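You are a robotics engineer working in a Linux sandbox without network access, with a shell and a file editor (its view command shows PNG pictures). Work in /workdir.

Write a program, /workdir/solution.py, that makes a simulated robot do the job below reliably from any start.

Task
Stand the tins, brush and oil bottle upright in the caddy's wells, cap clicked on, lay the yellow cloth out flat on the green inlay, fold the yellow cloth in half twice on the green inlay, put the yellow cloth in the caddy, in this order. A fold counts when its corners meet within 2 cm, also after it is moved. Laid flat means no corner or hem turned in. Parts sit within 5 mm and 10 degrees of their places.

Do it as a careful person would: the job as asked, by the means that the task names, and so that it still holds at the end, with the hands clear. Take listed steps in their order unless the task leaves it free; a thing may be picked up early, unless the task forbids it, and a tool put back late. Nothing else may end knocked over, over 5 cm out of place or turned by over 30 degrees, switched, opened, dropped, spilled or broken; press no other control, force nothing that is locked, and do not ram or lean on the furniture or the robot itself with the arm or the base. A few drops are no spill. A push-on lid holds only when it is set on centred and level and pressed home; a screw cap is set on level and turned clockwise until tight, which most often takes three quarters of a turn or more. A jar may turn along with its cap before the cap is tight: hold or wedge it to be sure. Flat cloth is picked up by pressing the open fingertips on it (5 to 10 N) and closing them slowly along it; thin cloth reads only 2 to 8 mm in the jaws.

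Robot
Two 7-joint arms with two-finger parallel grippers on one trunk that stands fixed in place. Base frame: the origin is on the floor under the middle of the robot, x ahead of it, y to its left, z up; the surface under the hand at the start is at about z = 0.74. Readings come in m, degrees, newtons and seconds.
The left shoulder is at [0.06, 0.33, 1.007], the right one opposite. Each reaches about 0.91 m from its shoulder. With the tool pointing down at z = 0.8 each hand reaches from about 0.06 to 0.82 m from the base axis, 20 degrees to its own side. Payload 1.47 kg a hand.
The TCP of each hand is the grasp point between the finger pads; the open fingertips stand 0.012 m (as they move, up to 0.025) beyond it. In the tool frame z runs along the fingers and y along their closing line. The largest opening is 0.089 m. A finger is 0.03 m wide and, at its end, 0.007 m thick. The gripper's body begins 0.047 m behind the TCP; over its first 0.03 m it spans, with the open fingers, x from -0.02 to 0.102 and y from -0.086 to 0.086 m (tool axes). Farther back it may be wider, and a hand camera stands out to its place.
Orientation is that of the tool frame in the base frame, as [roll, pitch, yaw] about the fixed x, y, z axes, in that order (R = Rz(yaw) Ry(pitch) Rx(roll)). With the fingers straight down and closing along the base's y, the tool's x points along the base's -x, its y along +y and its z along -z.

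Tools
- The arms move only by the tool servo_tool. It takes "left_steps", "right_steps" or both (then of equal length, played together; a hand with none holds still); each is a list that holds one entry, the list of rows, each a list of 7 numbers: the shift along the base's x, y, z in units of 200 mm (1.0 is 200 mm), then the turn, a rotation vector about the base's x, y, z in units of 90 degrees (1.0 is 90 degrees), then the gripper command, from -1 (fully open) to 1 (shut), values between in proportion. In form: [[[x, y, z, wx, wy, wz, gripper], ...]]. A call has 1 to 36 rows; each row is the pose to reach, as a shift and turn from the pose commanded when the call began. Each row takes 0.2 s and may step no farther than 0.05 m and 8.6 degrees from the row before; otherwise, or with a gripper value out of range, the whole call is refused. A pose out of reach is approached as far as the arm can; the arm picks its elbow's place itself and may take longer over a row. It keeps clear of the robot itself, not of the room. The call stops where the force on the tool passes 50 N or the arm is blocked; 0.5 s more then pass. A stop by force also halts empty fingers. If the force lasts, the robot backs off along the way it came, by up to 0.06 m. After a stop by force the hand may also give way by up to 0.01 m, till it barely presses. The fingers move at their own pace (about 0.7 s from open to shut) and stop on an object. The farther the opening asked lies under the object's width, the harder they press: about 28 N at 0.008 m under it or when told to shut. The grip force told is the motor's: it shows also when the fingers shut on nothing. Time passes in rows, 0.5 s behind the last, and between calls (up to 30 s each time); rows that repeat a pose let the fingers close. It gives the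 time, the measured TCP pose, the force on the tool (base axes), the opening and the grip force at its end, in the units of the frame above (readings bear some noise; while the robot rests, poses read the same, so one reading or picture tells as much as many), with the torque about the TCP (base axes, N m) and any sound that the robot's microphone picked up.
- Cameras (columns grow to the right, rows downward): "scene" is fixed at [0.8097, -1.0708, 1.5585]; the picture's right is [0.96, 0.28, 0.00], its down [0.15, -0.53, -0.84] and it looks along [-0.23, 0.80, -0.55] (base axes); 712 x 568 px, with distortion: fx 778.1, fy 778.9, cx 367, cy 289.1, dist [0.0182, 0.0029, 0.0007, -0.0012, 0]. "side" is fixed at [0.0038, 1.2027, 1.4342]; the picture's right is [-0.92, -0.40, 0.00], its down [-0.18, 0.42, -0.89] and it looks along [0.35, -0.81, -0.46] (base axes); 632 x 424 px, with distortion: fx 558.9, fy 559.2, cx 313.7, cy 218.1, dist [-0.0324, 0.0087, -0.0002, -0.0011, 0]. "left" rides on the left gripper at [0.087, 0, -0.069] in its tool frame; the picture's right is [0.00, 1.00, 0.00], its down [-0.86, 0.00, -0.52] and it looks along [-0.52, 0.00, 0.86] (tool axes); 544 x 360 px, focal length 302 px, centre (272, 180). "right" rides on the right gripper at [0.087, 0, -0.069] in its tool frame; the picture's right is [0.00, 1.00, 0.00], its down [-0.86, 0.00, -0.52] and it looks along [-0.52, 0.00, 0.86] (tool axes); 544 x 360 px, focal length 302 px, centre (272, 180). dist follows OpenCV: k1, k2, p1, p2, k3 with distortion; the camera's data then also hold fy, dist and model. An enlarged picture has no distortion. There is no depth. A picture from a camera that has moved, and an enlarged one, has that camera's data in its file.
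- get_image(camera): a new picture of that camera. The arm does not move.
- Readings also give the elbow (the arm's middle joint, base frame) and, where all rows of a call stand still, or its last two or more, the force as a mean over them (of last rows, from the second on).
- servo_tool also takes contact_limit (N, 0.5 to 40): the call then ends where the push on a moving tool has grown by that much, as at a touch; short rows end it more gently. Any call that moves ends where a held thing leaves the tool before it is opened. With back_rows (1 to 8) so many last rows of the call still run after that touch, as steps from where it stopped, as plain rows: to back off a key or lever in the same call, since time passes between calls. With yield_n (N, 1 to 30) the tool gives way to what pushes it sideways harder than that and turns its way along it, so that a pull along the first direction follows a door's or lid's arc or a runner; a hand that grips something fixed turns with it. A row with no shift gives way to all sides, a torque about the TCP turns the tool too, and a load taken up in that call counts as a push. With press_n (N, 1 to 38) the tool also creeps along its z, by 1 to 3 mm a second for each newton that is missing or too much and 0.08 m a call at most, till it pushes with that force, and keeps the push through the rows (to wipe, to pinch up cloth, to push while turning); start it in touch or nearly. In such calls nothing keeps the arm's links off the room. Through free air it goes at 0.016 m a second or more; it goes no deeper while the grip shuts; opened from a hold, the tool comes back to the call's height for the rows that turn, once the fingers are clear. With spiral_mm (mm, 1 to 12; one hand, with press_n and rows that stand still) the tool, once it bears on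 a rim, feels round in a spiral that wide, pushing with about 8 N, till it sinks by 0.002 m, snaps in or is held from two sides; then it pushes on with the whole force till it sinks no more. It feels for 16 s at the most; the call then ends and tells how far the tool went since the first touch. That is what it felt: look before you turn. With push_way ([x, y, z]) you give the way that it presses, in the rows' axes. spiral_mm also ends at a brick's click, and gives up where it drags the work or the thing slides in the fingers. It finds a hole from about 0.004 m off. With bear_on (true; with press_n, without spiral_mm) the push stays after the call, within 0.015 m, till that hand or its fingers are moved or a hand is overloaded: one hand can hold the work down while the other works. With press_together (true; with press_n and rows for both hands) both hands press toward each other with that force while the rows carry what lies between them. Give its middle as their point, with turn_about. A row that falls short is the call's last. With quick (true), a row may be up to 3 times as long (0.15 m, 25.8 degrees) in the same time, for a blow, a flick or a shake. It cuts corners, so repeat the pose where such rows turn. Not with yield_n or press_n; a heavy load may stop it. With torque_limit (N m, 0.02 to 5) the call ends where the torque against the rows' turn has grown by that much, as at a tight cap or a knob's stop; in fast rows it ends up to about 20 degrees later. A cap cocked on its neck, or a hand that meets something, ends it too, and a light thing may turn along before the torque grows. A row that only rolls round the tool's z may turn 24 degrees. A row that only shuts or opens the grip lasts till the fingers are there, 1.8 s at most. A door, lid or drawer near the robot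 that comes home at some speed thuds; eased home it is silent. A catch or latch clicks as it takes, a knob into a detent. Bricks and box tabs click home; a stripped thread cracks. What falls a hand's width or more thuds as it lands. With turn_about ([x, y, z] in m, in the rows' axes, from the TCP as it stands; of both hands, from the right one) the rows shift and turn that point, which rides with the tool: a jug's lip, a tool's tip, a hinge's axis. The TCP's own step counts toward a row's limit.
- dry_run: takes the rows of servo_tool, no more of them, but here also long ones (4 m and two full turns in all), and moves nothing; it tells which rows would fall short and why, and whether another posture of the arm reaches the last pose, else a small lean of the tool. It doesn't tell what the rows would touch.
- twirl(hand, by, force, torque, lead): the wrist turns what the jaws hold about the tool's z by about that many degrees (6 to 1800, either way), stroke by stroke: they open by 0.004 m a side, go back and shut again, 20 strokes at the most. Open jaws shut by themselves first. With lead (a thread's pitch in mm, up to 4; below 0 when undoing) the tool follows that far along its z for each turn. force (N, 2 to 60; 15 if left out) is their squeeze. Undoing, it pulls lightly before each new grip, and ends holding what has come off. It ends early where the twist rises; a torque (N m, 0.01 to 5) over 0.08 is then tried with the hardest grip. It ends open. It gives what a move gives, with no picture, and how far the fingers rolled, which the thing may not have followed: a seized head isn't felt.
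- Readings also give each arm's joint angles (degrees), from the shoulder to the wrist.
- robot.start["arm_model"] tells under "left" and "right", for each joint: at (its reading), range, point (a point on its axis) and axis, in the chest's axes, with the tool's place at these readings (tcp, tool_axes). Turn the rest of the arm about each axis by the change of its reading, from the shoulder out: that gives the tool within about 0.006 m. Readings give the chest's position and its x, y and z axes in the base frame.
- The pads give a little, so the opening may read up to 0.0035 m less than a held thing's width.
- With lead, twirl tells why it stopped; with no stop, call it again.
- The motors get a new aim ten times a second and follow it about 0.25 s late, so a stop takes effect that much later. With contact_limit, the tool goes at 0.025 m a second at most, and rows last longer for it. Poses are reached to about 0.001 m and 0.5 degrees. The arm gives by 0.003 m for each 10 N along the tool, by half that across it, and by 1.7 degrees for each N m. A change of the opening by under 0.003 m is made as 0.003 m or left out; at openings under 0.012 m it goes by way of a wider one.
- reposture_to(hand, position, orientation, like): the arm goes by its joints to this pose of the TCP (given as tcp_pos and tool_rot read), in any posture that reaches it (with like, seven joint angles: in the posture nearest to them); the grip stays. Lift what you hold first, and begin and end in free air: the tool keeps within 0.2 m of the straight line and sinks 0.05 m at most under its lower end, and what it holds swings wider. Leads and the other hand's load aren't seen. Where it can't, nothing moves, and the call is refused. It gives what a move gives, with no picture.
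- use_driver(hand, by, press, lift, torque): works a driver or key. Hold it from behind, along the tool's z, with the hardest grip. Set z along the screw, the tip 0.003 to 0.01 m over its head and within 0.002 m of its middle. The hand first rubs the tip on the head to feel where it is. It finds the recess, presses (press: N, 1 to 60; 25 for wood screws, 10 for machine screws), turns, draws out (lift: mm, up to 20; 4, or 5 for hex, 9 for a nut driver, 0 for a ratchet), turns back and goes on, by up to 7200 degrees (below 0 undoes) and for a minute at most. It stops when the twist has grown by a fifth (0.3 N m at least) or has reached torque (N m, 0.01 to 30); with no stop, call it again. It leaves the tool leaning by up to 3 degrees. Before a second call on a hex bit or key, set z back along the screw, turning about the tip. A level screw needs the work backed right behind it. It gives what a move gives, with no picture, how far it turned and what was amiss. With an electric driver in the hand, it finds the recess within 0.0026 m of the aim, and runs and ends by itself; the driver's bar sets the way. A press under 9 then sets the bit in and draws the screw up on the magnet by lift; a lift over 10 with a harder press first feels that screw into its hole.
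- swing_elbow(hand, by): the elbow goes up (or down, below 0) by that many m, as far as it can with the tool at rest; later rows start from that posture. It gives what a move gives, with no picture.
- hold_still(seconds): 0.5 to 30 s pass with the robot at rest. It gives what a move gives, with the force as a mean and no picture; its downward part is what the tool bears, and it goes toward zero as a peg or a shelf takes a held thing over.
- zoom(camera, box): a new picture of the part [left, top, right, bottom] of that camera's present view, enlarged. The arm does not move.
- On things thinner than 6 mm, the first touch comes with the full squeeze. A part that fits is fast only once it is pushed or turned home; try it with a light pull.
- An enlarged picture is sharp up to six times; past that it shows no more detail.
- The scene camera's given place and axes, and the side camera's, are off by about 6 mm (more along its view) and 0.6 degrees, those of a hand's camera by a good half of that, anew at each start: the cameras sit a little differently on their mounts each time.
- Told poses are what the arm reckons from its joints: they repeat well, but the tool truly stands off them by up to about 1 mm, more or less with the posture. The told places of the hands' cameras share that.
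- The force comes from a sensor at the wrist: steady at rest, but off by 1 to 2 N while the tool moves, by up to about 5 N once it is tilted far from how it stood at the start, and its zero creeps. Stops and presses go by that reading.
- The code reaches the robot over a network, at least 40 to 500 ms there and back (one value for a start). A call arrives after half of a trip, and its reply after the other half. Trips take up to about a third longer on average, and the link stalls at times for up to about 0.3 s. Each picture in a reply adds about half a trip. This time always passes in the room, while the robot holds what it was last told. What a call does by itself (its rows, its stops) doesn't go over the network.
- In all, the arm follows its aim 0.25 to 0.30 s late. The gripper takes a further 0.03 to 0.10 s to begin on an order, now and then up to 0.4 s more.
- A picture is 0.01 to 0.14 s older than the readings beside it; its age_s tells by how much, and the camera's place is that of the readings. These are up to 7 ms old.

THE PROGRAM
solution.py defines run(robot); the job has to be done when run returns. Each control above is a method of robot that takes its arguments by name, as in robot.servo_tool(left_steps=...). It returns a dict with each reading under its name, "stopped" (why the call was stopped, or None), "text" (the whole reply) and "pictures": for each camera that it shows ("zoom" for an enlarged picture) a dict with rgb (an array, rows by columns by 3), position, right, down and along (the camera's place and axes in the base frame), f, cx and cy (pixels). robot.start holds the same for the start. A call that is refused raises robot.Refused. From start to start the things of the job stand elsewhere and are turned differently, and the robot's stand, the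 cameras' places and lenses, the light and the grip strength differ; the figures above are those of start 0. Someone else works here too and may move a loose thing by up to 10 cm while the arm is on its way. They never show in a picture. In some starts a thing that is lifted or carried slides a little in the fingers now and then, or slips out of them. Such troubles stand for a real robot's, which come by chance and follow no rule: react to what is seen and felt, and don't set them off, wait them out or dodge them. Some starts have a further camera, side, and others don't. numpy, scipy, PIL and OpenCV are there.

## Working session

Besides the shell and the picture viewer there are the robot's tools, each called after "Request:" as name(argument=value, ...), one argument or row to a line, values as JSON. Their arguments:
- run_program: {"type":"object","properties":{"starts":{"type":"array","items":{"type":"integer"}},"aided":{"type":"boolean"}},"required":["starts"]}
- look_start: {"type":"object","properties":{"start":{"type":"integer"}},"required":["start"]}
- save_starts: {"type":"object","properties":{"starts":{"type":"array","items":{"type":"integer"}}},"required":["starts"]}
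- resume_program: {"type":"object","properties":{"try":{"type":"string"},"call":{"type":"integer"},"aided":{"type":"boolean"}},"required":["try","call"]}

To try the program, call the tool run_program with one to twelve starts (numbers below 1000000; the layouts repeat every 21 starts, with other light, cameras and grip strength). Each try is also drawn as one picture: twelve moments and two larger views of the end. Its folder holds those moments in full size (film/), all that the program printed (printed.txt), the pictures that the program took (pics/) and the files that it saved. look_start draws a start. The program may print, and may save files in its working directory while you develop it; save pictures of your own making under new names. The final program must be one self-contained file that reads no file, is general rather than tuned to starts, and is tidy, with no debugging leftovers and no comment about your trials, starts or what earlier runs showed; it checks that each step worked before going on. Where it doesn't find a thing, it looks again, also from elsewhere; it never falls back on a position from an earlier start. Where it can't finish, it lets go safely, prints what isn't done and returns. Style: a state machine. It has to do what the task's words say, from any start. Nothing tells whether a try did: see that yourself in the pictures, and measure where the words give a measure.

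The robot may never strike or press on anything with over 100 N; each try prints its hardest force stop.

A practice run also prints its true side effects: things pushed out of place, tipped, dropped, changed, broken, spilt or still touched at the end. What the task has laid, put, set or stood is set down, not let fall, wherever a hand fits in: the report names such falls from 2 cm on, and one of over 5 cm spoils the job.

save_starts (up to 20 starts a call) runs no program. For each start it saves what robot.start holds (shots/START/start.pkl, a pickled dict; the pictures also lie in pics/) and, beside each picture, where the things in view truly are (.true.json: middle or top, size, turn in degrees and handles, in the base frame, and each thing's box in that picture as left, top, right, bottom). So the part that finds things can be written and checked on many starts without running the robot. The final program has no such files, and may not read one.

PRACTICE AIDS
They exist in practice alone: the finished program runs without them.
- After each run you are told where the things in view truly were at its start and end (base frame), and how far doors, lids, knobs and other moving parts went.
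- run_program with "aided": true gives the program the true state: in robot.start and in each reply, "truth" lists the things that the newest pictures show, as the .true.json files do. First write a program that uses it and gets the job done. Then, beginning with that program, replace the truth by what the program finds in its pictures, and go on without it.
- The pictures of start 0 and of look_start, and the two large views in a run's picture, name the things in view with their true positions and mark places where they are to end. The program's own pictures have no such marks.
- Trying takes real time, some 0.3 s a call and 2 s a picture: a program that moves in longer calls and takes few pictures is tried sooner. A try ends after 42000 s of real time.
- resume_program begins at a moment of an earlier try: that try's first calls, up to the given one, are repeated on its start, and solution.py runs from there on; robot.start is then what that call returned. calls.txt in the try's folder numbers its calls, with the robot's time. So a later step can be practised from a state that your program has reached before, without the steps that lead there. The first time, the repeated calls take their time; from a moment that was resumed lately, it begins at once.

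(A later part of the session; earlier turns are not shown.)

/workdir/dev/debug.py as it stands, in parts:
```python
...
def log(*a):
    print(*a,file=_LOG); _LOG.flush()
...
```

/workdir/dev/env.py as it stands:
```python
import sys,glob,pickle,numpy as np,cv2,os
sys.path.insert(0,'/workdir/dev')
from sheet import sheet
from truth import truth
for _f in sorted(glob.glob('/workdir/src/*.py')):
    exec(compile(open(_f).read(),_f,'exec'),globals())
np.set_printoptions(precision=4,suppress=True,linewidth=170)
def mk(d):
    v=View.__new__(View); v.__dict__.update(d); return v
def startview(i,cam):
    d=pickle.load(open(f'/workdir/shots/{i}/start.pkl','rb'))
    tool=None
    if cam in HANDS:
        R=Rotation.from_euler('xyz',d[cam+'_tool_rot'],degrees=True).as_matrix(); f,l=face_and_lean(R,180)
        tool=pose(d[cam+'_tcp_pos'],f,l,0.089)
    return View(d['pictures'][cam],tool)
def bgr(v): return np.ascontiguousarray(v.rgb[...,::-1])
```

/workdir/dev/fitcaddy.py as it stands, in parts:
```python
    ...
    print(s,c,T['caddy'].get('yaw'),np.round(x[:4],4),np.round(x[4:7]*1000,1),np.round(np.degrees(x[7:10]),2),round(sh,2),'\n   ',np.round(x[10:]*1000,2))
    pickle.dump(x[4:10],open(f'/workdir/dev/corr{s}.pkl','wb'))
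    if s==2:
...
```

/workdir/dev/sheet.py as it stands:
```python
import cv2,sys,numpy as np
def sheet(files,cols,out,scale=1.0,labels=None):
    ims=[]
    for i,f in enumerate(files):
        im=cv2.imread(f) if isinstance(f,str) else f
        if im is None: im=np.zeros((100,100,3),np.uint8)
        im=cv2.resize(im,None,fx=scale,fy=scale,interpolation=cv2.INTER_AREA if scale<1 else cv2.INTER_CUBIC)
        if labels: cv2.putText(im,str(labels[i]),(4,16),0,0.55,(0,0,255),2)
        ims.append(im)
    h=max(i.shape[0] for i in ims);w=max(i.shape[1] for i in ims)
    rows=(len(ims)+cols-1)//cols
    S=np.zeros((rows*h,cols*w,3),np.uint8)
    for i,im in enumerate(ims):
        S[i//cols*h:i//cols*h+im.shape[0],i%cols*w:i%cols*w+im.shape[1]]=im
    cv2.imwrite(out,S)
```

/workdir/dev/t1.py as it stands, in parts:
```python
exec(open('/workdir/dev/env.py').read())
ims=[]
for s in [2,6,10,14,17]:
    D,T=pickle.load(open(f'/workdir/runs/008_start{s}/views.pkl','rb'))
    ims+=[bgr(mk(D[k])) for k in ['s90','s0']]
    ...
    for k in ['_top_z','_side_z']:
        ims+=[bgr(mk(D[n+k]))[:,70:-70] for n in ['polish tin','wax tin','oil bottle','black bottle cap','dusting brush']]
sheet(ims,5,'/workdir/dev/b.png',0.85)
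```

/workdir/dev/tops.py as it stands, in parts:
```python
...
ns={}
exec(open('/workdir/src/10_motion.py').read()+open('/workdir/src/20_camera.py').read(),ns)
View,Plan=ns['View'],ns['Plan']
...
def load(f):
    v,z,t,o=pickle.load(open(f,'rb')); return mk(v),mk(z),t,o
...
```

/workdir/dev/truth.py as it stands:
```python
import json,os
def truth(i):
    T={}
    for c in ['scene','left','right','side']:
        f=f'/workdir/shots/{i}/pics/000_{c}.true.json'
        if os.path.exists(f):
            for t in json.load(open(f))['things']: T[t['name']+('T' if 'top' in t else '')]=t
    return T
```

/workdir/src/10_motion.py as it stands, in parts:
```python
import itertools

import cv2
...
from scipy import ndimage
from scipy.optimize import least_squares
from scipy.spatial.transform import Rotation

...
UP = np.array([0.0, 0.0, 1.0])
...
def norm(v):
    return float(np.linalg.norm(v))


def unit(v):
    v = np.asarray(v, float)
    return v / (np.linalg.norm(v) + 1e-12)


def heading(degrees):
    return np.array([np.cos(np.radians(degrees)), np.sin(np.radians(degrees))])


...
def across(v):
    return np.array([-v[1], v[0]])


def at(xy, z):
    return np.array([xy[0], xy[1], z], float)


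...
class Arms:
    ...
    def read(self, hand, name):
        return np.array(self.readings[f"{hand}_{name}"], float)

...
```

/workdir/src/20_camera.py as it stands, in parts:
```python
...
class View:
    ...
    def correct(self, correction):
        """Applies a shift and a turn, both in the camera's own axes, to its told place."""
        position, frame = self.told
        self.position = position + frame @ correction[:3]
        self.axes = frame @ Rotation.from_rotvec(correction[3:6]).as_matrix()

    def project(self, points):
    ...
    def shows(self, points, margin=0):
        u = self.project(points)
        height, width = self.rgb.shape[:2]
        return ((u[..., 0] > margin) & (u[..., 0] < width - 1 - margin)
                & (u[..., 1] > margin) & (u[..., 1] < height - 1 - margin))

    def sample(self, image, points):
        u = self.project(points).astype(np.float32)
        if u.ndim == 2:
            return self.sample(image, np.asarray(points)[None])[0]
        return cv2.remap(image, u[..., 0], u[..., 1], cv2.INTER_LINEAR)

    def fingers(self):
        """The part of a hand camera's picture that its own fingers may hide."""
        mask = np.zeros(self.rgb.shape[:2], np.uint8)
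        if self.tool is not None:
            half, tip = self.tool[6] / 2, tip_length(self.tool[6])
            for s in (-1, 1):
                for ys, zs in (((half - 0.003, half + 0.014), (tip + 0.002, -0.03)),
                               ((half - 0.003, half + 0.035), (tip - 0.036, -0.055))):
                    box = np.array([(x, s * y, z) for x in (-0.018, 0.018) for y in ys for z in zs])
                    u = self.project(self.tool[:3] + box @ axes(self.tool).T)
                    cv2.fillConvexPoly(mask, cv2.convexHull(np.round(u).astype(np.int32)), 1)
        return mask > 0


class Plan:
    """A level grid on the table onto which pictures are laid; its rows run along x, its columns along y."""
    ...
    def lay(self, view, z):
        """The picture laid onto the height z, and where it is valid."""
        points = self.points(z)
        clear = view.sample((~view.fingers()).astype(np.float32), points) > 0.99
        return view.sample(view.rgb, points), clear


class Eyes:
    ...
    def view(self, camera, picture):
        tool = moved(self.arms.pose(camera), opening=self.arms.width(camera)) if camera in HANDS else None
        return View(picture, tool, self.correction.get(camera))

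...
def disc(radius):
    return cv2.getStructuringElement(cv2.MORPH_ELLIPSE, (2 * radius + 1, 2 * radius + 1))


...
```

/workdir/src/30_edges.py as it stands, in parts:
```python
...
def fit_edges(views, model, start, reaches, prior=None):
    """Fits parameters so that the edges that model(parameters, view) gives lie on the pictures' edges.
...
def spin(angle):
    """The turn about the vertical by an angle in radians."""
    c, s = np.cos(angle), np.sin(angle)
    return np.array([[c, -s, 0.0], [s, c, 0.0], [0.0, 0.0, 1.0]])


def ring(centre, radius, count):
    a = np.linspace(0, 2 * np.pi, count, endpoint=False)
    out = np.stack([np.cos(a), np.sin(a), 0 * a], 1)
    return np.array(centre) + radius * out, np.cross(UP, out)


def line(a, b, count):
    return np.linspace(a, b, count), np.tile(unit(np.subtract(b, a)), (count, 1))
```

View /workdir/dev/a.png

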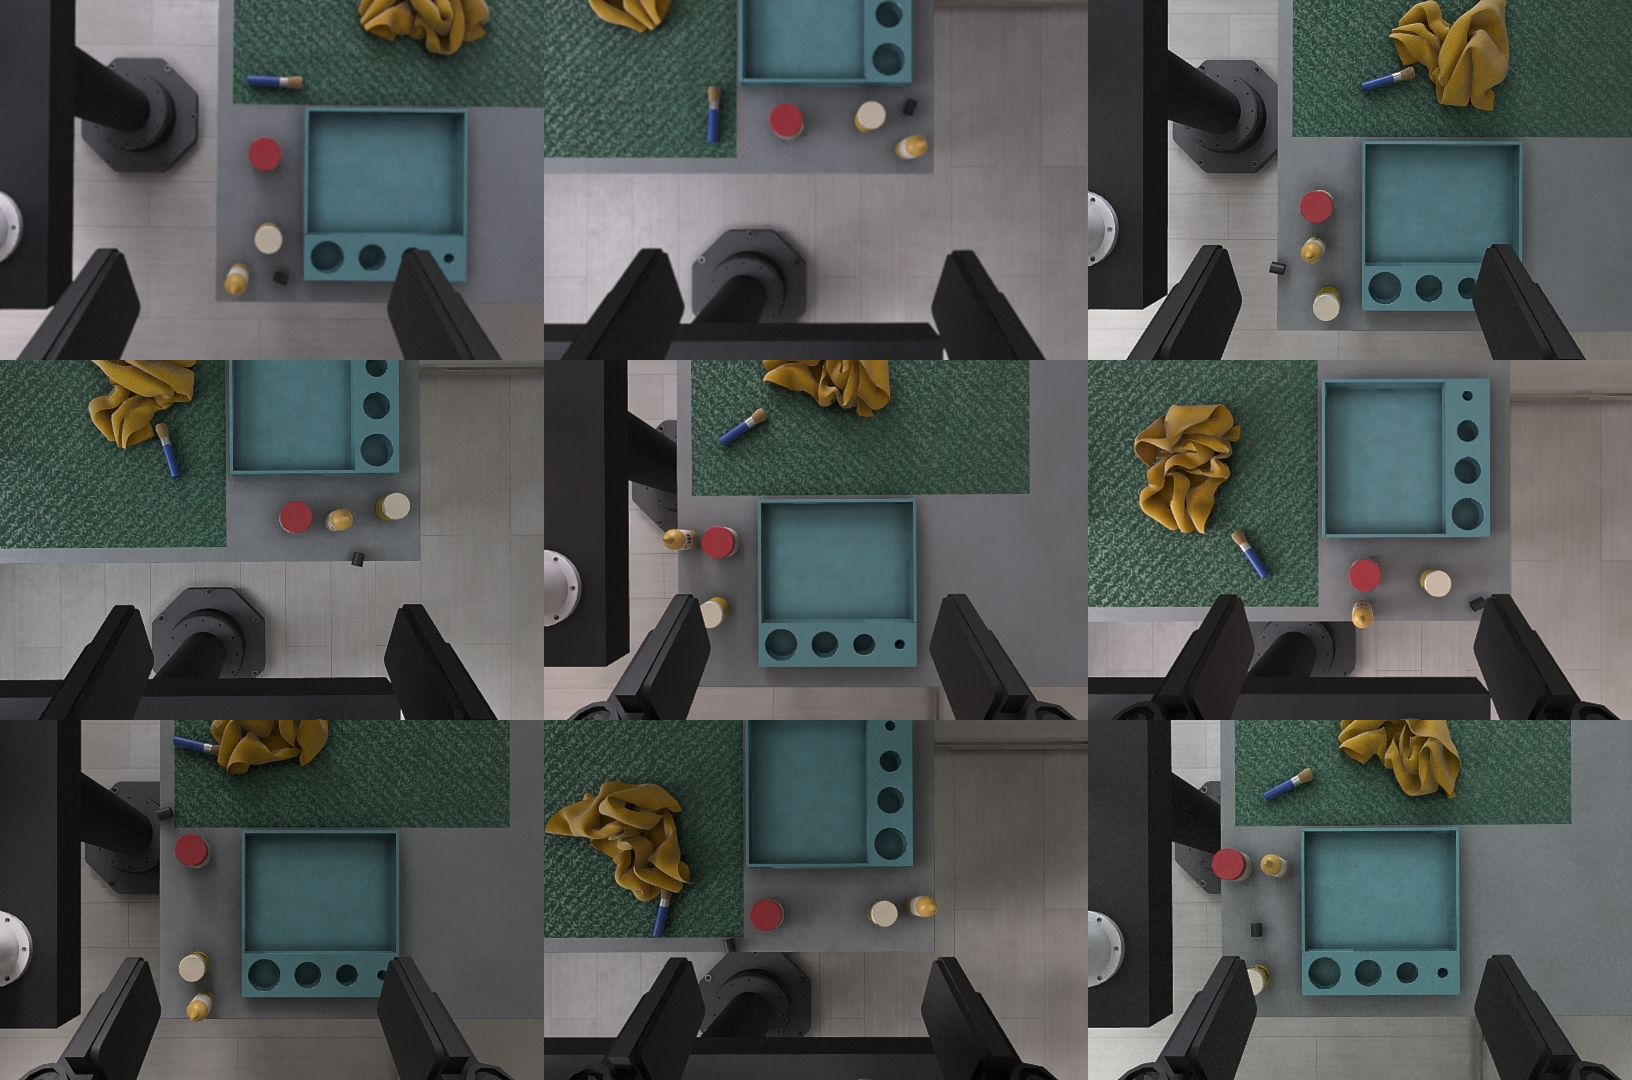

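View /workdir/dev/b.png

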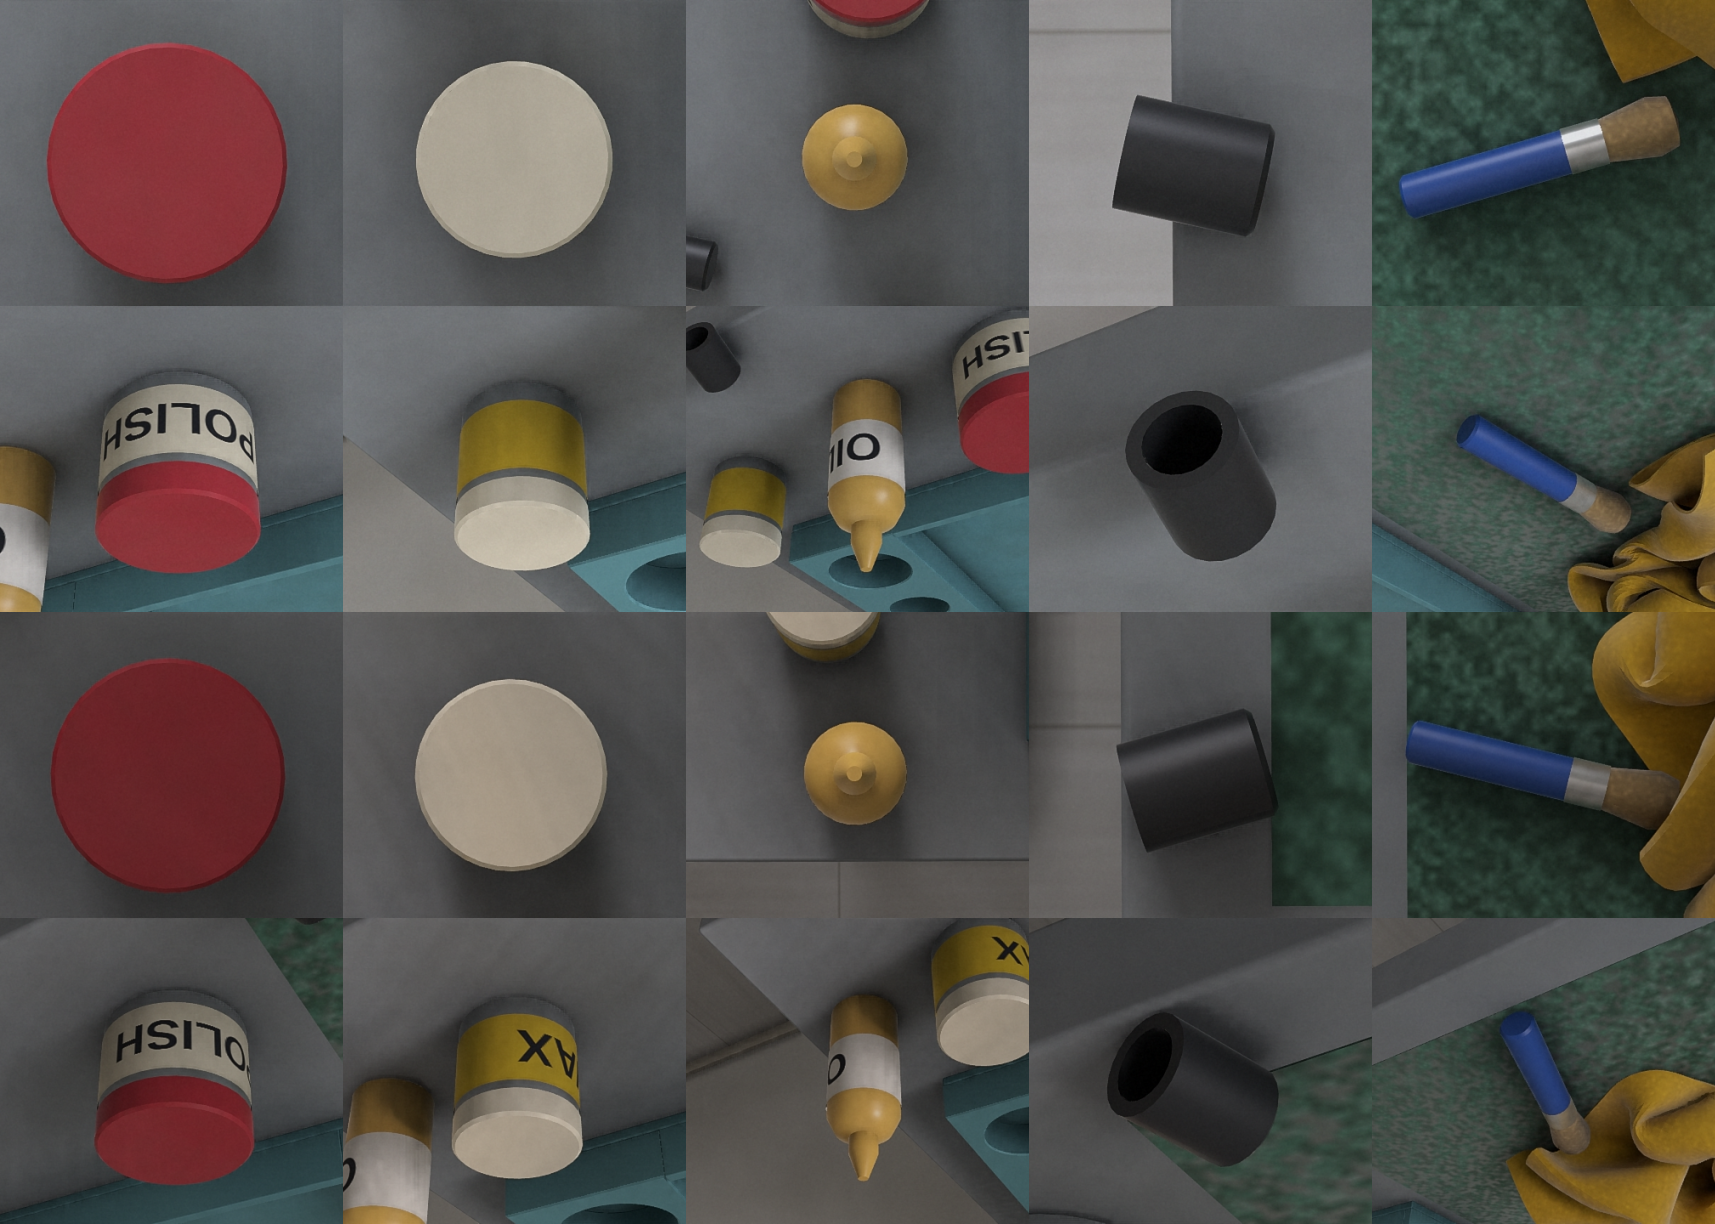

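```bash
cd /workdir; cat > dev/t2.py <<'EOF'
exec(open('/workdir/dev/env.py').read())
# calibrate with fixed dims
WELLS=[(-0.089,0.0255),(-0.020,0.021),(0.042,0.0169),(0.098,0.0079)]
for s in [2,6,10,14,17]:
    D,T=pickle.load(open(f'/workdir/runs/008_start{s}/views.pkl','rb'))
    V=[mk(D[k]) for k in ['s90','s0','c0','c1','c2','c3','c4','c5']]
    c=T['caddy']['centre']
    def mod(lines):
      P=[ring([x,-0.0975,0],r,40) for x,r in WELLS]
      if lines: P+=[line([a*0.125,-0.12,0],[a*0.125,0.12,0],20) for a in(-1,1)]+[line([-0.115,a*0.1325,0],[0.115,a*0.1325,0],20) for a in (-1,1)]+[line([-0.11,-0.0625,0],[0.11,-0.0625,0],20)]
      p,t=np.vstack([p[0] for p in P]),np.vstack([p[1] for p in P])
      def model(x,view):
        def points(y):
            view.correct(y[4:10]); return p@spin(y[2]).T+[y[0],y[1],y[3]]
        return points,t@spin(x[2]).T
      return model
    x0=np.array([c[0],c[1],0,0.766]+[0]*6)
    pr=lambda y:np.r_[y[4:7]*0.05,y[7:10]*0.02]
    x,sh=fit_edges(V[2:],mod(0),x0,[0.01,0.007,0.005,0.003,0.002],pr)
    x,sh=fit_edges(V[2:],mod(1),x,[0.002,0.002,0.0015,0.001],pr)
    print(s,c,np.round(x[:4],4),np.round(x[4:7]*1000,1),np.round(np.degrees(x[7:10]),2),round(sh,2))
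    pickle.dump(x[4:10],open(f'/workdir/dev/corr{s}.pkl','wb'))
    for sub in ([2,3,4],[2,6,7],[0,2,3,4],[2,3,6]):
        y,sh=fit_edges([V[k] for k in sub],mod(1),x,[0.002,0.0015,0.001],pr)
        print('    ',sub,np.round((y-x)[[0,1,3]]*1000,1),np.round((y-x)[4:7]*1000,1),np.round(np.degrees((y-x)[7:10]),2),round(sh,2))
# rectified side views
ims=[]
s=6
D,T=pickle.load(open(f'/workdir/runs/008_start{s}/views.pkl','rb')); corr=pickle.load(open(f'/workdir/dev/corr{s}.pkl','rb'))
for n in ['polish tin','wax tin','oil bottle']:
    v=mk(D[n+'_side_z']); v.correct(corr); c=np.array(T[n]['centre']); side=at(across(unit((v.position-c)[:2])),0)
    i,j=np.indices((1000,560)); P=at(c,0.835)-i[...,None]*1e-4*UP+(j[...,None]-280)*1e-4*side
    im=v.sample(bgr(v),P)
    for k in range(0,1000,50): cv2.line(im,(0,k),(559,k),(255,255,255),1); cv2.putText(im,str(95-k//10),(2,k+14),0,0.5,(0,0,255),1)
    ims.append(im)
v=mk(D['dusting brush_top_z']); v.correct(corr); t=T['dusting brush']; c=np.array(t['centre']); a=at(heading(t['yaw']),0)
i,j=np.indices((1000,300)); P=c+(0.051-i[...,None]*1e-4)*a+(j[...,None]-150)*1e-4*np.cross(UP,a); im=v.sample(bgr(v),P)
for k in range(0,1000,50): cv2.line(im,(0,k),(559,k),(255,255,255),1); cv2.putText(im,str(95-k//10),(2,k+14),0,0.5,(0,0,255),1)
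sheet([np.hstack(ims+[im])],1,'/workdir/dev/a.png',0.9)
EOF
python3 dev/t2.py
```

```text
2 [0.698, -0.27, 0.753] [ 0.697  -0.2706  0.0052  0.7657] [ 1.4 -2.  10.8] [ 0.18  0.33 -0.67] 0.74
     [2, 3, 4] [-0.6 -0.1  0.5] [-0.1  0.9 -0.7] [ 0.22  0.05 -0.12] 0.76
     [2, 6, 7] [0.3 0.3 0.4] [ 0.7 -0.  -0.2] [ 0.03 -0.17  0.41] 0.76
     [0, 2, 3, 4] [ 0.3 -0.1  0.8] [ 1.3  0.4 -0.5] [ 0.1  -0.21  0.42] 0.75
     [2, 3, 6] [-33.2  -5.7  47.7] [ -0.5  -0.5 -47.6] [  0.01  -0.03 -19.56] 0.78
6 [0.648, -0.32, 0.753] [ 0.6479 -0.3194  0.0076  0.7645] [ 0.1 -1.2  3.8] [ 0.1   0.28 -0.25] 0.95
     [2, 3, 4] [0.7 0.  0.6] [ 0.8 -0.5 -0.3] [-0.14 -0.14  0.45] 0.97
     [2, 6, 7] [-0.4  0.2 -0.9] [-0.1 -1.4  0.7] [-0.24  0.02 -0.32] 0.98
     [0, 2, 3, 4] [1.  0.  0.6] [ 1.2 -0.3 -0.1] [-0.11 -0.22  0.65] 0.97
     [2, 3, 6] [ -0.3  -0.1 -47.1] [ 0.6 -1.  47. ] [-0.23 -0.07 -0.15] 0.99
10 [0.548, -0.32, 0.753] [ 0.548  -0.3189  0.0093  0.7658] [-2.1 -0.2 -1.9] [-0.11 -0.02 -0.29] 0.94
     [2, 3, 4] [ 3.6  0.  -0.6] [-0.1 -0.7  0.7] [-0.14 -0.02  1.97] 0.94
     [2, 6, 7] [-0.7 -0.2 -0.1] [-0.  -0.   0.1] [-0.04  0.04 -0.55] 0.94
     [0, 2, 3, 4] [ 0.9  0.1 -0.5] [-0.   0.   0.7] [-0.01 -0.04  0.36] 0.93
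     [2, 3, 6] [-40.5  -8.    0.1] [-0.8 -0.1 -0.2] [ -0.16   0.14 -23.68] 0.96
14 [0.598, -0.271, 0.753] [ 0.5979 -0.2709  0.0028  0.7661] [ 1.2 -0.7 -4.6] [ 0.12 -0.11 -0.03] 0.96
     [2, 3, 4] [-0.2 -0.  -0.2] [-0.4 -0.2  0.2] [-0.03  0.07 -0.12] 0.95
     [2, 6, 7] [ 0.2 -0.   0.3] [ 0.2 -0.  -0. ] [-0.02 -0.05  0.14] 0.95
     [0, 2, 3, 4] [ 0.6 -0.  -0.3] [-0.2 -0.2  0.3] [-0.02  0.03  0.32] 0.92
     [2, 3, 6] [-10.4  -0.5  -1. ] [-0.5 -0.6  1. ] [-0.1   0.06 -6.  ] 0.97
17 [0.548, -0.27, 0.753] [ 0.5468 -0.2707  0.0019  0.7661] [-2.  -0.2 -3.8] [-0.02 -0.11  0.26] 0.97
     [2, 3, 4] [-0.1  0.  -0.5] [-0.3  0.4  0.3] [ 0.08  0.03 -0.1 ] 0.97
     [2, 6, 7] [-0.1 -0.1  0.4] [-0.1  0.1 -0.5] [-0.    0.01 -0.05] 0.97
     [0, 2, 3, 4] [-0.   0.  -0.4] [-0.1  0.   0.3] [ 0.02  0.   -0.06] 0.95
     [2, 3, 6] [  -0.6   -0.2 -128.2] [ -0.3  -0.1 128.1] [ 0.    0.01 -0.22] 0.98
```

View /workdir/dev/a.png

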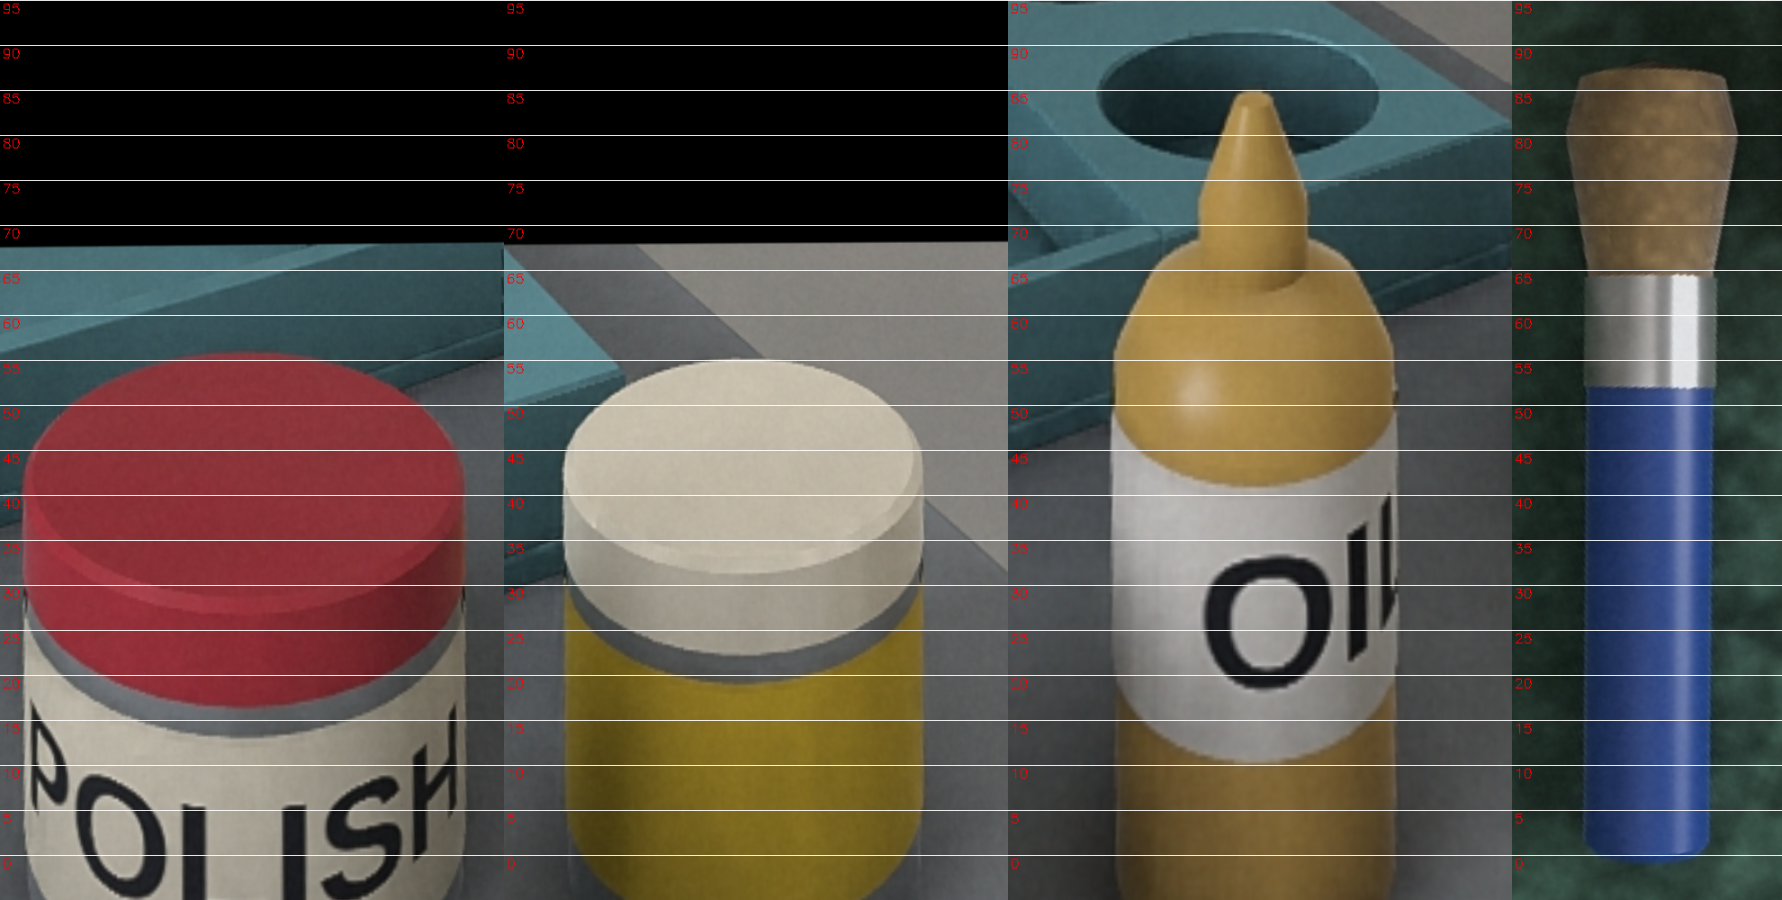

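```bash
cd /workdir; cat > src/30_edges.py <<'EOF'


# ----------------------------------------------------------------------------
# Fitting a model's edges to pictures
# ----------------------------------------------------------------------------

def edge_slopes(view, pixels, normals):
    """How steeply the colour changes along the normals at the pixels (any number of them a row)."""
    ends = [cv2.remap(view.tones, *np.moveaxis((pixels + s * normals[:, None]).astype(np.float32), -1, 0),
                      cv2.INTER_CUBIC, borderMode=cv2.BORDER_REPLICATE) for s in (-1, 1)]
    return np.linalg.norm(ends[1] - ends[0], axis=2)


def match_edges(view, points, tangents, slide, reach):
    """Slides the model over the picture by up to `slide` metres, then seeks each point's edge within `reach`.
    Returns the edges' pixels, their normals (in metres a pixel) and their weights."""
    u = view.project(points)
    t = view.project(points + 1e-3 * tangents) - u
    normals = np.stack([-t[:, 1], t[:, 0]], 1) / (np.linalg.norm(t, axis=1, keepdims=True) + 1e-9)
    metre = view.focal[0] / np.median(np.linalg.norm(points - view.position, axis=1))
    seen = view.sees(points)
    if slide:
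        steps = np.arange(0, slide * metre + 1, max(slide * metre / 16, 1.0))
        steps = np.concatenate([-steps[:0:-1], steps])
        shifts = np.stack(np.meshgrid(steps, steps), -1).reshape(-1, 2)
        slopes = edge_slopes(view, u[:, None] + shifts, normals * max(steps[1] - steps[0], 1))
        u = u + shifts[np.argmax(np.sqrt(slopes[seen]).sum(0))]
    span = max(reach * metre, 1.5)
    offsets = np.arange(-np.ceil(span + 1), np.ceil(span + 1) + 0.1, 0.5)
    slopes = edge_slopes(view, u[:, None] + offsets[:, None] * normals[:, None], normals)
    best = np.clip(np.argmax(slopes * np.exp(-0.5 * (offsets / span) ** 2), 1), 1, len(offsets) - 2)
    a, b, c = (slopes[np.arange(len(u)), best + k] for k in (-1, 0, 1))
    found = offsets[best] + 0.5 * np.clip(0.5 * (a - c) / np.minimum(a - 2 * b + c, -1e-6), -1, 1)
    return u + found[:, None] * normals, normals / metre, seen * np.clip((b - 0.03) / 0.1, 0, 1)


def fit_edges(views, edges, carry, spread, slide):
    """Finds the parameters, each of about its spread, that bring a model's edges onto the pictures' edges.
    edges(x, view) gives points and tangents, carry(x, view, points) takes points to where x has them.
    Returns the parameters and the share of the points in view that met an edge."""
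    spread = np.array(spread, float)
    x = np.zeros(len(spread))
    for slide, reach in ((slide, 0.002), (slide / 3, 0.002), (0, 0.0015), (0, 0.001)):
        matches = []
        for view in views:
            points, tangents = edges(x, view)
            matches.append((view, points, *match_edges(view, carry(x, view, points), tangents, slide, reach)))
        weights = np.concatenate([m[4] for m in matches])

        def errors(y):
            return np.concatenate([((view.project(carry(y, view, points)) - pixels) * normals).sum(1)
                                   for view, points, pixels, normals, _ in matches])

        for scale in (max(slide, reach), reach / 2, reach / 3):
            e = errors(x)
            slope = np.stack([errors(x + d) - e for d in np.eye(len(x)) * 1e-5], 1) / 1e-5
            weighted = slope.T * weights / (1 + (e / scale) ** 2) / 0.003 ** 2
            x = x - np.linalg.solve(weighted @ slope + np.diag(spread ** -2), weighted @ e + x / spread ** 2)
    pixel = np.concatenate([np.linalg.norm(m[3], axis=1) for m in matches])
    met = (np.abs(errors(x)) < np.maximum(0.0005, 0.7 * pixel)) & (weights > 0.3)
    return x, met.sum() / max(sum(view.sees(carry(x, view, points)).sum() for view, points, *_ in matches), 25)


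def turning(vector):
    """The turn by a rotation vector in radians."""
    return Rotation.from_rotvec(vector).as_matrix()


def ring(centre, radius, count):
    a = np.linspace(0, 2 * np.pi, count, endpoint=False)
    out = np.stack([np.cos(a), np.sin(a), 0 * a], 1)
    return np.array(centre) + radius * out, np.cross(UP, out)


def line(a, b, count):
    return np.linspace(a, b, count), np.tile(unit(np.subtract(b, a)), (count, 1))
EOF
python3 - <<'EOF'
import re
p='/workdir/src/20_camera.py'; s=open(p).read()
s=s.replace('''    def sample(self, image, points):''','''    def sees(self, points):
        """Which points are in the picture and not behind the camera's own fingers."""
        return self.shows(points, 3) & (self.sample(self.clear, points) > 0.99)

    def sample(self, image, points):''')
s=s.replace('''    def fingers(self):
        """The part of a hand camera's picture that its own fingers may hide."""
''','''    @functools.cached_property
    def tones(self):
        return cv2.GaussianBlur(np.log(self.rgb.astype(np.float32) + 20), (0, 0), 0.9)

    @functools.cached_property
    def clear(self):
        """1 in the picture, but 0 where a hand camera's own fingers may hide the room."""
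''')
s=s.replace("        return mask > 0\n\n\nclass Plan","        return 1 - cv2.dilate(mask, disc(1)).astype(np.float32)\n\n\nclass Plan")
s=s.replace('''        clear = view.sample((~view.fingers()).astype(np.float32), points) > 0.99
        return view.sample(view.rgb, points), clear''','''        return view.sample(view.rgb, points), view.sees(points)''')
open(p,'w').write(s)
p='/workdir/src/10_motion.py'; s=open(p).read()
s=s.replace("import itertools\n","import functools\nimport itertools\n").replace("from scipy.optimize import least_squares\n","")
open(p,'w').write(s)
EOF
cat > src/40_shapes.py <<'EOF'


# ----------------------------------------------------------------------------
# The tins, the brush, the bottle and its cap: turned shapes with coloured bands
# ----------------------------------------------------------------------------

class Shape:
    """A solid of revolution. Its profile runs from the middle of the foot to the middle of the top,
    as (height, radius, colour of the stretch that ends there) in mm. Its place is (centre, axis)."""

    def __init__(self, name, profile):
        self.name = name
        self.length = max(row[0] for row in profile) / 1000
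        self.heights = np.array([0] + [row[0] for row in profile]) / 1000 - self.length / 2
        self.radii = np.array([0] + [row[1] for row in profile]) / 1000
        self.colours = [row[2] for row in profile]
        self.radius = self.radii.max()

    def stretches(self):
        """Each stretch of the profile: its ends (height, radius), its outward normal and its colour."""
        ends = np.stack([self.heights, self.radii], 1)
        return [(a, b, across(unit(b - a)), colour) for a, b, colour in zip(ends, ends[1:], self.colours)]

    def edges(self, place, eye):
        """Points and tangents of the outline and of the bands' borders, as seen from the eye."""
        centre, axis = place
        height = (eye - centre) @ axis
        toward = eye - centre - height * axis + 1e-6 * np.cross(axis, [0.3, 0.5, 0.7])
        off, toward = norm(toward), unit(toward)
        aside = np.cross(axis, toward)
        points, tangents = [], []
        stretches = self.stretches()
        for (_, (s, r), before, colour), (_, _, after, next_colour) in zip(stretches, stretches[1:]):
            a = np.linspace(0, 2 * np.pi, int(r * 2400) + 8, endpoint=False)
            facing = [n[0] * (height - s) + n[1] * (off * np.cos(a) - r) > 0 for n in (before, after)]
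            convex = before[0] * after[1] - before[1] * after[0] < 0
            a = a[(convex & (facing[0] != facing[1])) | ((colour != next_colour) & facing[0] & facing[1])]
            out = np.outer(np.cos(a), toward) + np.outer(np.sin(a), aside)
            points.append(centre + s * axis + r * out)
            tangents.append(np.cross(axis, out))
        for (s0, r0), (s1, r1), n, _ in stretches:
            cosine = (n[1] * r0 - n[0] * (height - s0)) / (n[1] * off + 1e-12)
            if abs(cosine) < 0.95 and s1 - s0 > 0.003:
                for sign in (-1, 1):
                    out = cosine * toward + sign * np.sqrt(1 - cosine ** 2) * aside
                    p, t = line(s0 * axis + r0 * out, s1 * axis + r1 * out, int((s1 - s0) * 450) + 3)
                    points.append(centre + p[1:-1])
                    tangents.append(t[1:-1])
        return np.vstack(points), np.vstack(tangents)

    def fit(self, place, views, spread, slide=0.006, frame=np.eye(3), above=0.0):
        """The place that suits the pictures' edges, and how well. spread tells how free the shift along
        and the turn about the frame's axes are; what lies under the height `above` is hidden."""
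        centre, axis = place

        def turn(x):
            return turning(frame @ x[3:])

        def edges(x, view):
            middle = centre + frame @ x[:3]
            points, tangents = self.edges((middle, turn(x) @ axis), view.position)
            shown = points[:, 2] >= min(above, points[:, 2].max())
            return (points[shown] - middle) @ turn(x), tangents[shown]

        x, share = fit_edges(views, edges, lambda x, _, p: centre + frame @ x[:3] + p @ turn(x).T, spread, slide)
        return (centre + frame @ x[:3], turn(x) @ axis), share


POLISH = Shape("polish tin", [(0, 23, "grey"), (6, 23, "grey"), (30, 23.1, "cream"), (33, 23, "grey"),
                              (33, 23.5, "red"), (43, 23.5, "red"), (44, 22.5, "red"), (44, 0, "red")])
WAX = Shape("wax tin", [(0, 19, "grey"), (6, 19, "grey"), (32.5, 19.1, "yellow"), (35.5, 19, "grey"),
                        (35.5, 19.5, "cream"), (44, 19.5, "cream"), (45, 18.5, "cream"), (45, 0, "cream")])
BRUSH = Shape("brush", [(0, 6, "blue"), (1, 7, "blue"), (52.5, 7, "blue"), (52.5, 7.3, "steel"), (65, 7.3, "steel"),
                        (65, 6.8, "tan"), (81, 9.3, "tan"), (88, 8, "tan"), (88, 0, "tan")])
BOTTLE = Shape("oil bottle", [(0, 15, "yellow"), (19, 15, "yellow"), (49, 15.1, "cream"), (56, 15, "yellow"),
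                              (63, 11.5, "yellow"), (66, 5.8, "yellow"), (73, 5.8, "yellow"), (84, 2, "yellow"),
                              (84, 0, "yellow")])
CAP = Shape("bottle cap", [(0, 6.2, "hole"), (0, 9, "black"), (21, 9, "black"), (22, 8, "black"), (22, 0, "black")])
EOF
cat > dev/t3.py <<'EOF'
exec(open('/workdir/dev/env.py').read())
import time
WELLS=[(-0.089,0.0255),(-0.020,0.021),(0.042,0.0169),(0.098,0.0079)]
P=[ring([x,-0.0975,0],r,40) for x,r in WELLS]
P+=[line([a*0.125,-0.12,0],[a*0.125,0.12,0],20) for a in(-1,1)]+[line([-0.115,a*0.1325,0],[0.115,a*0.1325,0],20) for a in (-1,1)]+[line([-0.11,-0.0625,0],[0.11,-0.0625,0],20)]
p,t=np.vstack([p[0] for p in P]),np.vstack([p[1] for p in P])
NAMES={'polish tin':POLISH,'wax tin':WAX,'oil bottle':BOTTLE,'black bottle cap':CAP,'dusting brush':BRUSH}
ims=[]
for s in [2,6,10,14,17]:
    D,T=pickle.load(open(f'/workdir/runs/008_start{s}/views.pkl','rb'))
    V=[mk(D[k]) for k in ['s90','s0','c0','c1','c2','c3','c4','c5']]
    c=np.array(T['caddy']['centre'][:2]+[0.766])+[0.003,-0.002,0]
    def carry(x,view,p):
        view.correct(x[4:]); return p@turning(x[3]*UP).T+c+x[:3]
    t0=time.time()
    sp=[0.02,0.02,0.003,0.05]+[0.003]*3+[0.006]*3
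    x,sh=fit_edges(V[2:],lambda x,v:(p,t),carry,sp,0.012)
    print(s,T['caddy']['centre'],np.round(c+x[:3],4),round(x[3],4),np.round(x[4:7]*1000,1),np.round(np.degrees(x[7:10]),2),round(sh,2),round(time.time()-t0,2))
    pickle.dump(x[4:10],open(f'/workdir/dev/corr{s}.pkl','wb'))
    for sub in ([2,3,4],[2,6,7],[2,4,7]):
        y,sh=fit_edges([V[k] for k in sub],lambda x,v:(p,t),carry,sp,0.012)
        print('    ',sub,np.round((y-x)[:3]*1000,1),np.round((y-x)[4:7]*1000,1),np.round(np.degrees((y-x)[7:10]),2),round(sh,2))
    for n,S in NAMES.items():
        tr=T[n]; c0=np.array(tr['centre']); ax=UP if tr['tilt']<10 else at(heading(tr['yaw']),0)*(-1 if S is CAP else 1)
        W=[mk(D[n+k]) for k in ('_top_z','_side_z')]
        for w in W: w.correct(x[4:])
        spr=[0.01,0.01,0.0001,0.001,0.001,0.2]
        out=[]
        for ws,spr in (([W[0]],spr),([W[1]],spr),(W,[0.01]*3+[0.2]*3)):
            pl,sh=S.fit((c0+[0.002,-0.002,0],ax),ws,spr)
            out.append(f'{np.round((pl[0]-c0)*1000,1)} {np.degrees(np.arccos(min(1,pl[1]@ax))):.1f} {sh:.2f}')
        print('  ',n[:8].ljust(8),' | '.join(out))
        if s==6:
            for w in W:
                im=cv2.resize(bgr(w),None,fx=1,fy=1)
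                for u in w.project(S.edges(pl,w.position)[0]): cv2.circle(im,tuple(np.round(u).astype(int)),1,(0,255,0),-1)
                ims.append(im[:,90:-90])
sheet(ims[0::2]+ims[1::2],5,'/workdir/dev/a.png',1)
EOF
python3 dev/t3.py
```

```text
2 [0.698, -0.27, 0.753] [ 0.6978 -0.2705  0.7666] -0.0052 [ 2.2 -1.9  9.4] [ 0.15  0.17 -0.04] 0.7 0.34
     [2, 3, 4] [-0.7 -0.   1.1] [ 0.1 -0.1 -1.7] [-0.06  0.08  0.03] 0.66
     [2, 6, 7] [-0.6  0.2  2.1] [ 0.1 -0.  -2.6] [-0.04 -0.13  0.01] 0.62
     [2, 4, 7] [-0.8 -0.1  2. ] [ 0.2  0.8 -3.6] [-0.01 -0.05  0.04] 0.58
   polish t [-1.2 -0.7  0. ] 0.0 0.33 | [0.4 0.2 0. ] 0.0 0.42 | [-0.8  0.6  1.2] 1.9 0.44
   wax tin  [-0.6 -0.6  0. ] 0.0 0.20 | [ 0.2 -0.8  0. ] 0.0 0.47 | [-0.7 -0.3  1.2] 1.1 0.53
   oil bott [-0.6 -0.8  0. ] 0.0 0.23 | [ 1.9 -1.7  0. ] 0.0 0.35 | [-0.9  0.1  2.3] 1.9 0.53
   black bo [-1.   0.2 -0. ] 0.0 0.96 | [-0.2  0.  -0. ] 0.0 0.96 | [-0.9  0.3  0.4] 0.2 0.96
   dusting  [-0.9 -0.1 -0. ] 0.6 0.88 | [ 0.1 -0.5  0. ] 1.3 0.80 | [-0.9 -0.1  0.5] 1.4 0.89
6 [0.648, -0.32, 0.753] [ 0.6483 -0.3194  0.7648] 0.0032 [ 0.5 -1.1  3.5] [ 0.1   0.19 -0.01] 0.95 0.18
     [2, 3, 4] [-0.1  0.   0.7] [ 0.5 -0.  -0.5] [-0.05 -0.06  0.02] 0.98
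     [2, 6, 7] [ 0.1  0.2 -0.3] [-0.  -0.5  0.2] [-0.08 -0.01 -0.  ] 0.97
     [2, 4, 7] [ 0.1  0.2 -0. ] [0.2 0.2 0.1] [ 0.   -0.05  0.02] 0.98
   polish t [-0.2  0.1  0. ] 0.0 0.59 | [0.6 1.2 0. ] 0.0 0.52 | [0.1 1.2 0.5] 1.4 0.51
   wax tin  [0.7 0.7 0. ] 0.0 1.00 | [1.9 0.6 0. ] 0.0 0.59 | [0.9 1.  0.9] 0.3 0.66
   oil bott [0.1 0.1 0. ] 0.0 0.71 | [ 2.1 -0.2  0. ] 0.0 0.35 | [-0.2  0.8  1.9] 1.8 0.55
   black bo [ 0.5 -0.9 -0. ] 3.7 0.36 | [ 0.9  0.8 -0. ] 14.0 0.80 | [0.4 0.7 0.4] 15.2 0.85
   dusting  [-0.6 -0.1 -0. ] 0.2 0.85 | [0.1 0.2 0. ] 1.4 0.93 | [-0.5 -0.  -0.1] 1.5 0.83
10 [0.548, -0.32, 0.753] [ 0.5485 -0.3189  0.7657] 0.0043 [-1.8  0.1 -1.7] [-0.04 -0.07 -0.01] 0.95 0.18
     [2, 3, 4] [ 0.3  0.1 -0.5] [-0.3  0.2  0.6] [0.02 0.   0.04] 0.95
     [2, 6, 7] [ 0.3 -0.2 -0.1] [0.2 0.2 0.2] [ 0.   -0.01 -0.03] 0.94
     [2, 4, 7] [ 0.2 -0.1  0.2] [0.1 0.3 0.3] [ 0.02 -0.03  0.02] 0.95
   polish t [-1.   0.3  0. ] 0.0 0.62 | [1.6 1.1 0. ] 0.0 0.49 | [-0.4  1.5  1.4] 1.0 0.44
   wax tin  [0.4 0.7 0. ] 0.0 0.72 | [1.8 0.1 0. ] 0.0 0.61 | [0.5 0.8 1.3] 0.8 0.75
   oil bott [-0.2  0.7  0. ] 0.0 0.62 | [ 1.6 -0.3  0. ] 0.0 0.31 | [-0.7  1.1  2.1] 1.8 0.58
   black bo [ 0.4  0.9 -0. ] 0.0 1.00 | [ 0.6  0.8 -0. ] 0.1 1.00 | [0.5 0.9 0. ] 0.4 1.00
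   dusting  [-0.8  1.3 -0. ] 0.2 0.82 | [-0.9  1.1 -0. ] 2.4 0.95 | [-0.8  1.2 -0. ] 1.7 0.84
14 [0.598, -0.271, 0.753] [ 0.5979 -0.2709  0.7658] 0.0027 [ 1.  -0.8 -4.3] [ 0.1  -0.08 -0.02] 0.97 0.16
     [2, 3, 4] [ 0.1 -0.  -0.5] [-0.4 -0.2  0.5] [-0.01  0.06  0.02] 0.96
     [2, 6, 7] [ 0.1 -0.  -0.1] [-0.  -0.1  0.3] [-0.02  0.    0.01] 0.96
     [2, 4, 7] [ 0.2 -0.1 -0.6] [-0.1 -0.4  0.8] [-0.04  0.03  0.01] 0.96
   polish t [-0.4 -0.1  0. ] 0.0 0.42 | [ 0.8 -1.3  0. ] 0.0 0.40 | [-1.1 -0.6  1.6] 1.2 0.49
   wax tin  [-0.1 -0.3  0. ] 0.0 0.57 | [ 1.1 -1.3  0. ] 0.0 0.65 | [-0.2 -0.4  1.4] 0.7 0.74
   oil bott [-0.4 -0.3  0. ] 0.0 0.55 | [ 1.7 -1.3  0. ] 0.0 0.46 | [-0.7 -0.1  1.8] 0.8 0.60
   black bo [ 0.  -0.7 -0. ] 0.1 1.00 | [ 0.6 -1.4 -0. ] 0.1 0.88 | [-0.1 -0.9  0.5] 0.7 0.95
   dusting  [-0.2 -0.2 -0. ] 0.2 0.84 | [ 0.9 -1.2  0. ] 0.4 0.81 | [-0.4 -0.3  1.2] 0.8 0.87
17 [0.548, -0.27, 0.753] [ 0.5465 -0.2707  0.7659] 0.0055 [-2.1 -0.2 -3.6] [ 0.   -0.09  0.05] 0.98 0.19
     [2, 3, 4] [ 0.1  0.  -0.5] [-0.1  0.1  0.5] [ 0.03 -0.02 -0.02] 0.98
     [2, 6, 7] [-0.  -0.1  0. ] [ 0.1  0.1 -0.1] [ 0.01 -0.02 -0.03] 0.97
     [2, 4, 7] [ 0.1 -0.1 -0.3] [ 0.  -0.2  0.3] [-0.01 -0.02 -0.02] 0.98
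   polish t [-1.3 -0.1  0. ] 0.0 0.34 | [0.1 0.2 0. ] 0.0 0.60 | [-1.1  0.6  1.1] 1.3 0.53
   wax tin  [-1.  -0.6  0. ] 0.0 0.50 | [ 0.2 -1.5  0. ] 0.0 0.62 | [-1.1 -0.6  1.3] 0.7 0.72
   oil bott [-0.8 -0.7  0. ] 0.0 0.55 | [ 1.1 -1.2  0. ] 0.0 0.46 | [-1.1 -0.1  2.1] 1.3 0.54
   black bo [-1.4 -0.4 -0. ] 0.2 1.00 | [-0.6 -0.5 -0. ] 0.5 1.00 | [-1.3 -0.3  0.5] 0.8 1.00
   dusting  [-2. -1. -0.] 0.1 0.83 | [-0.7 -1.1 -0. ] 1.8 0.95 | [-1.8 -1.   0.5] 1.5 0.83
```

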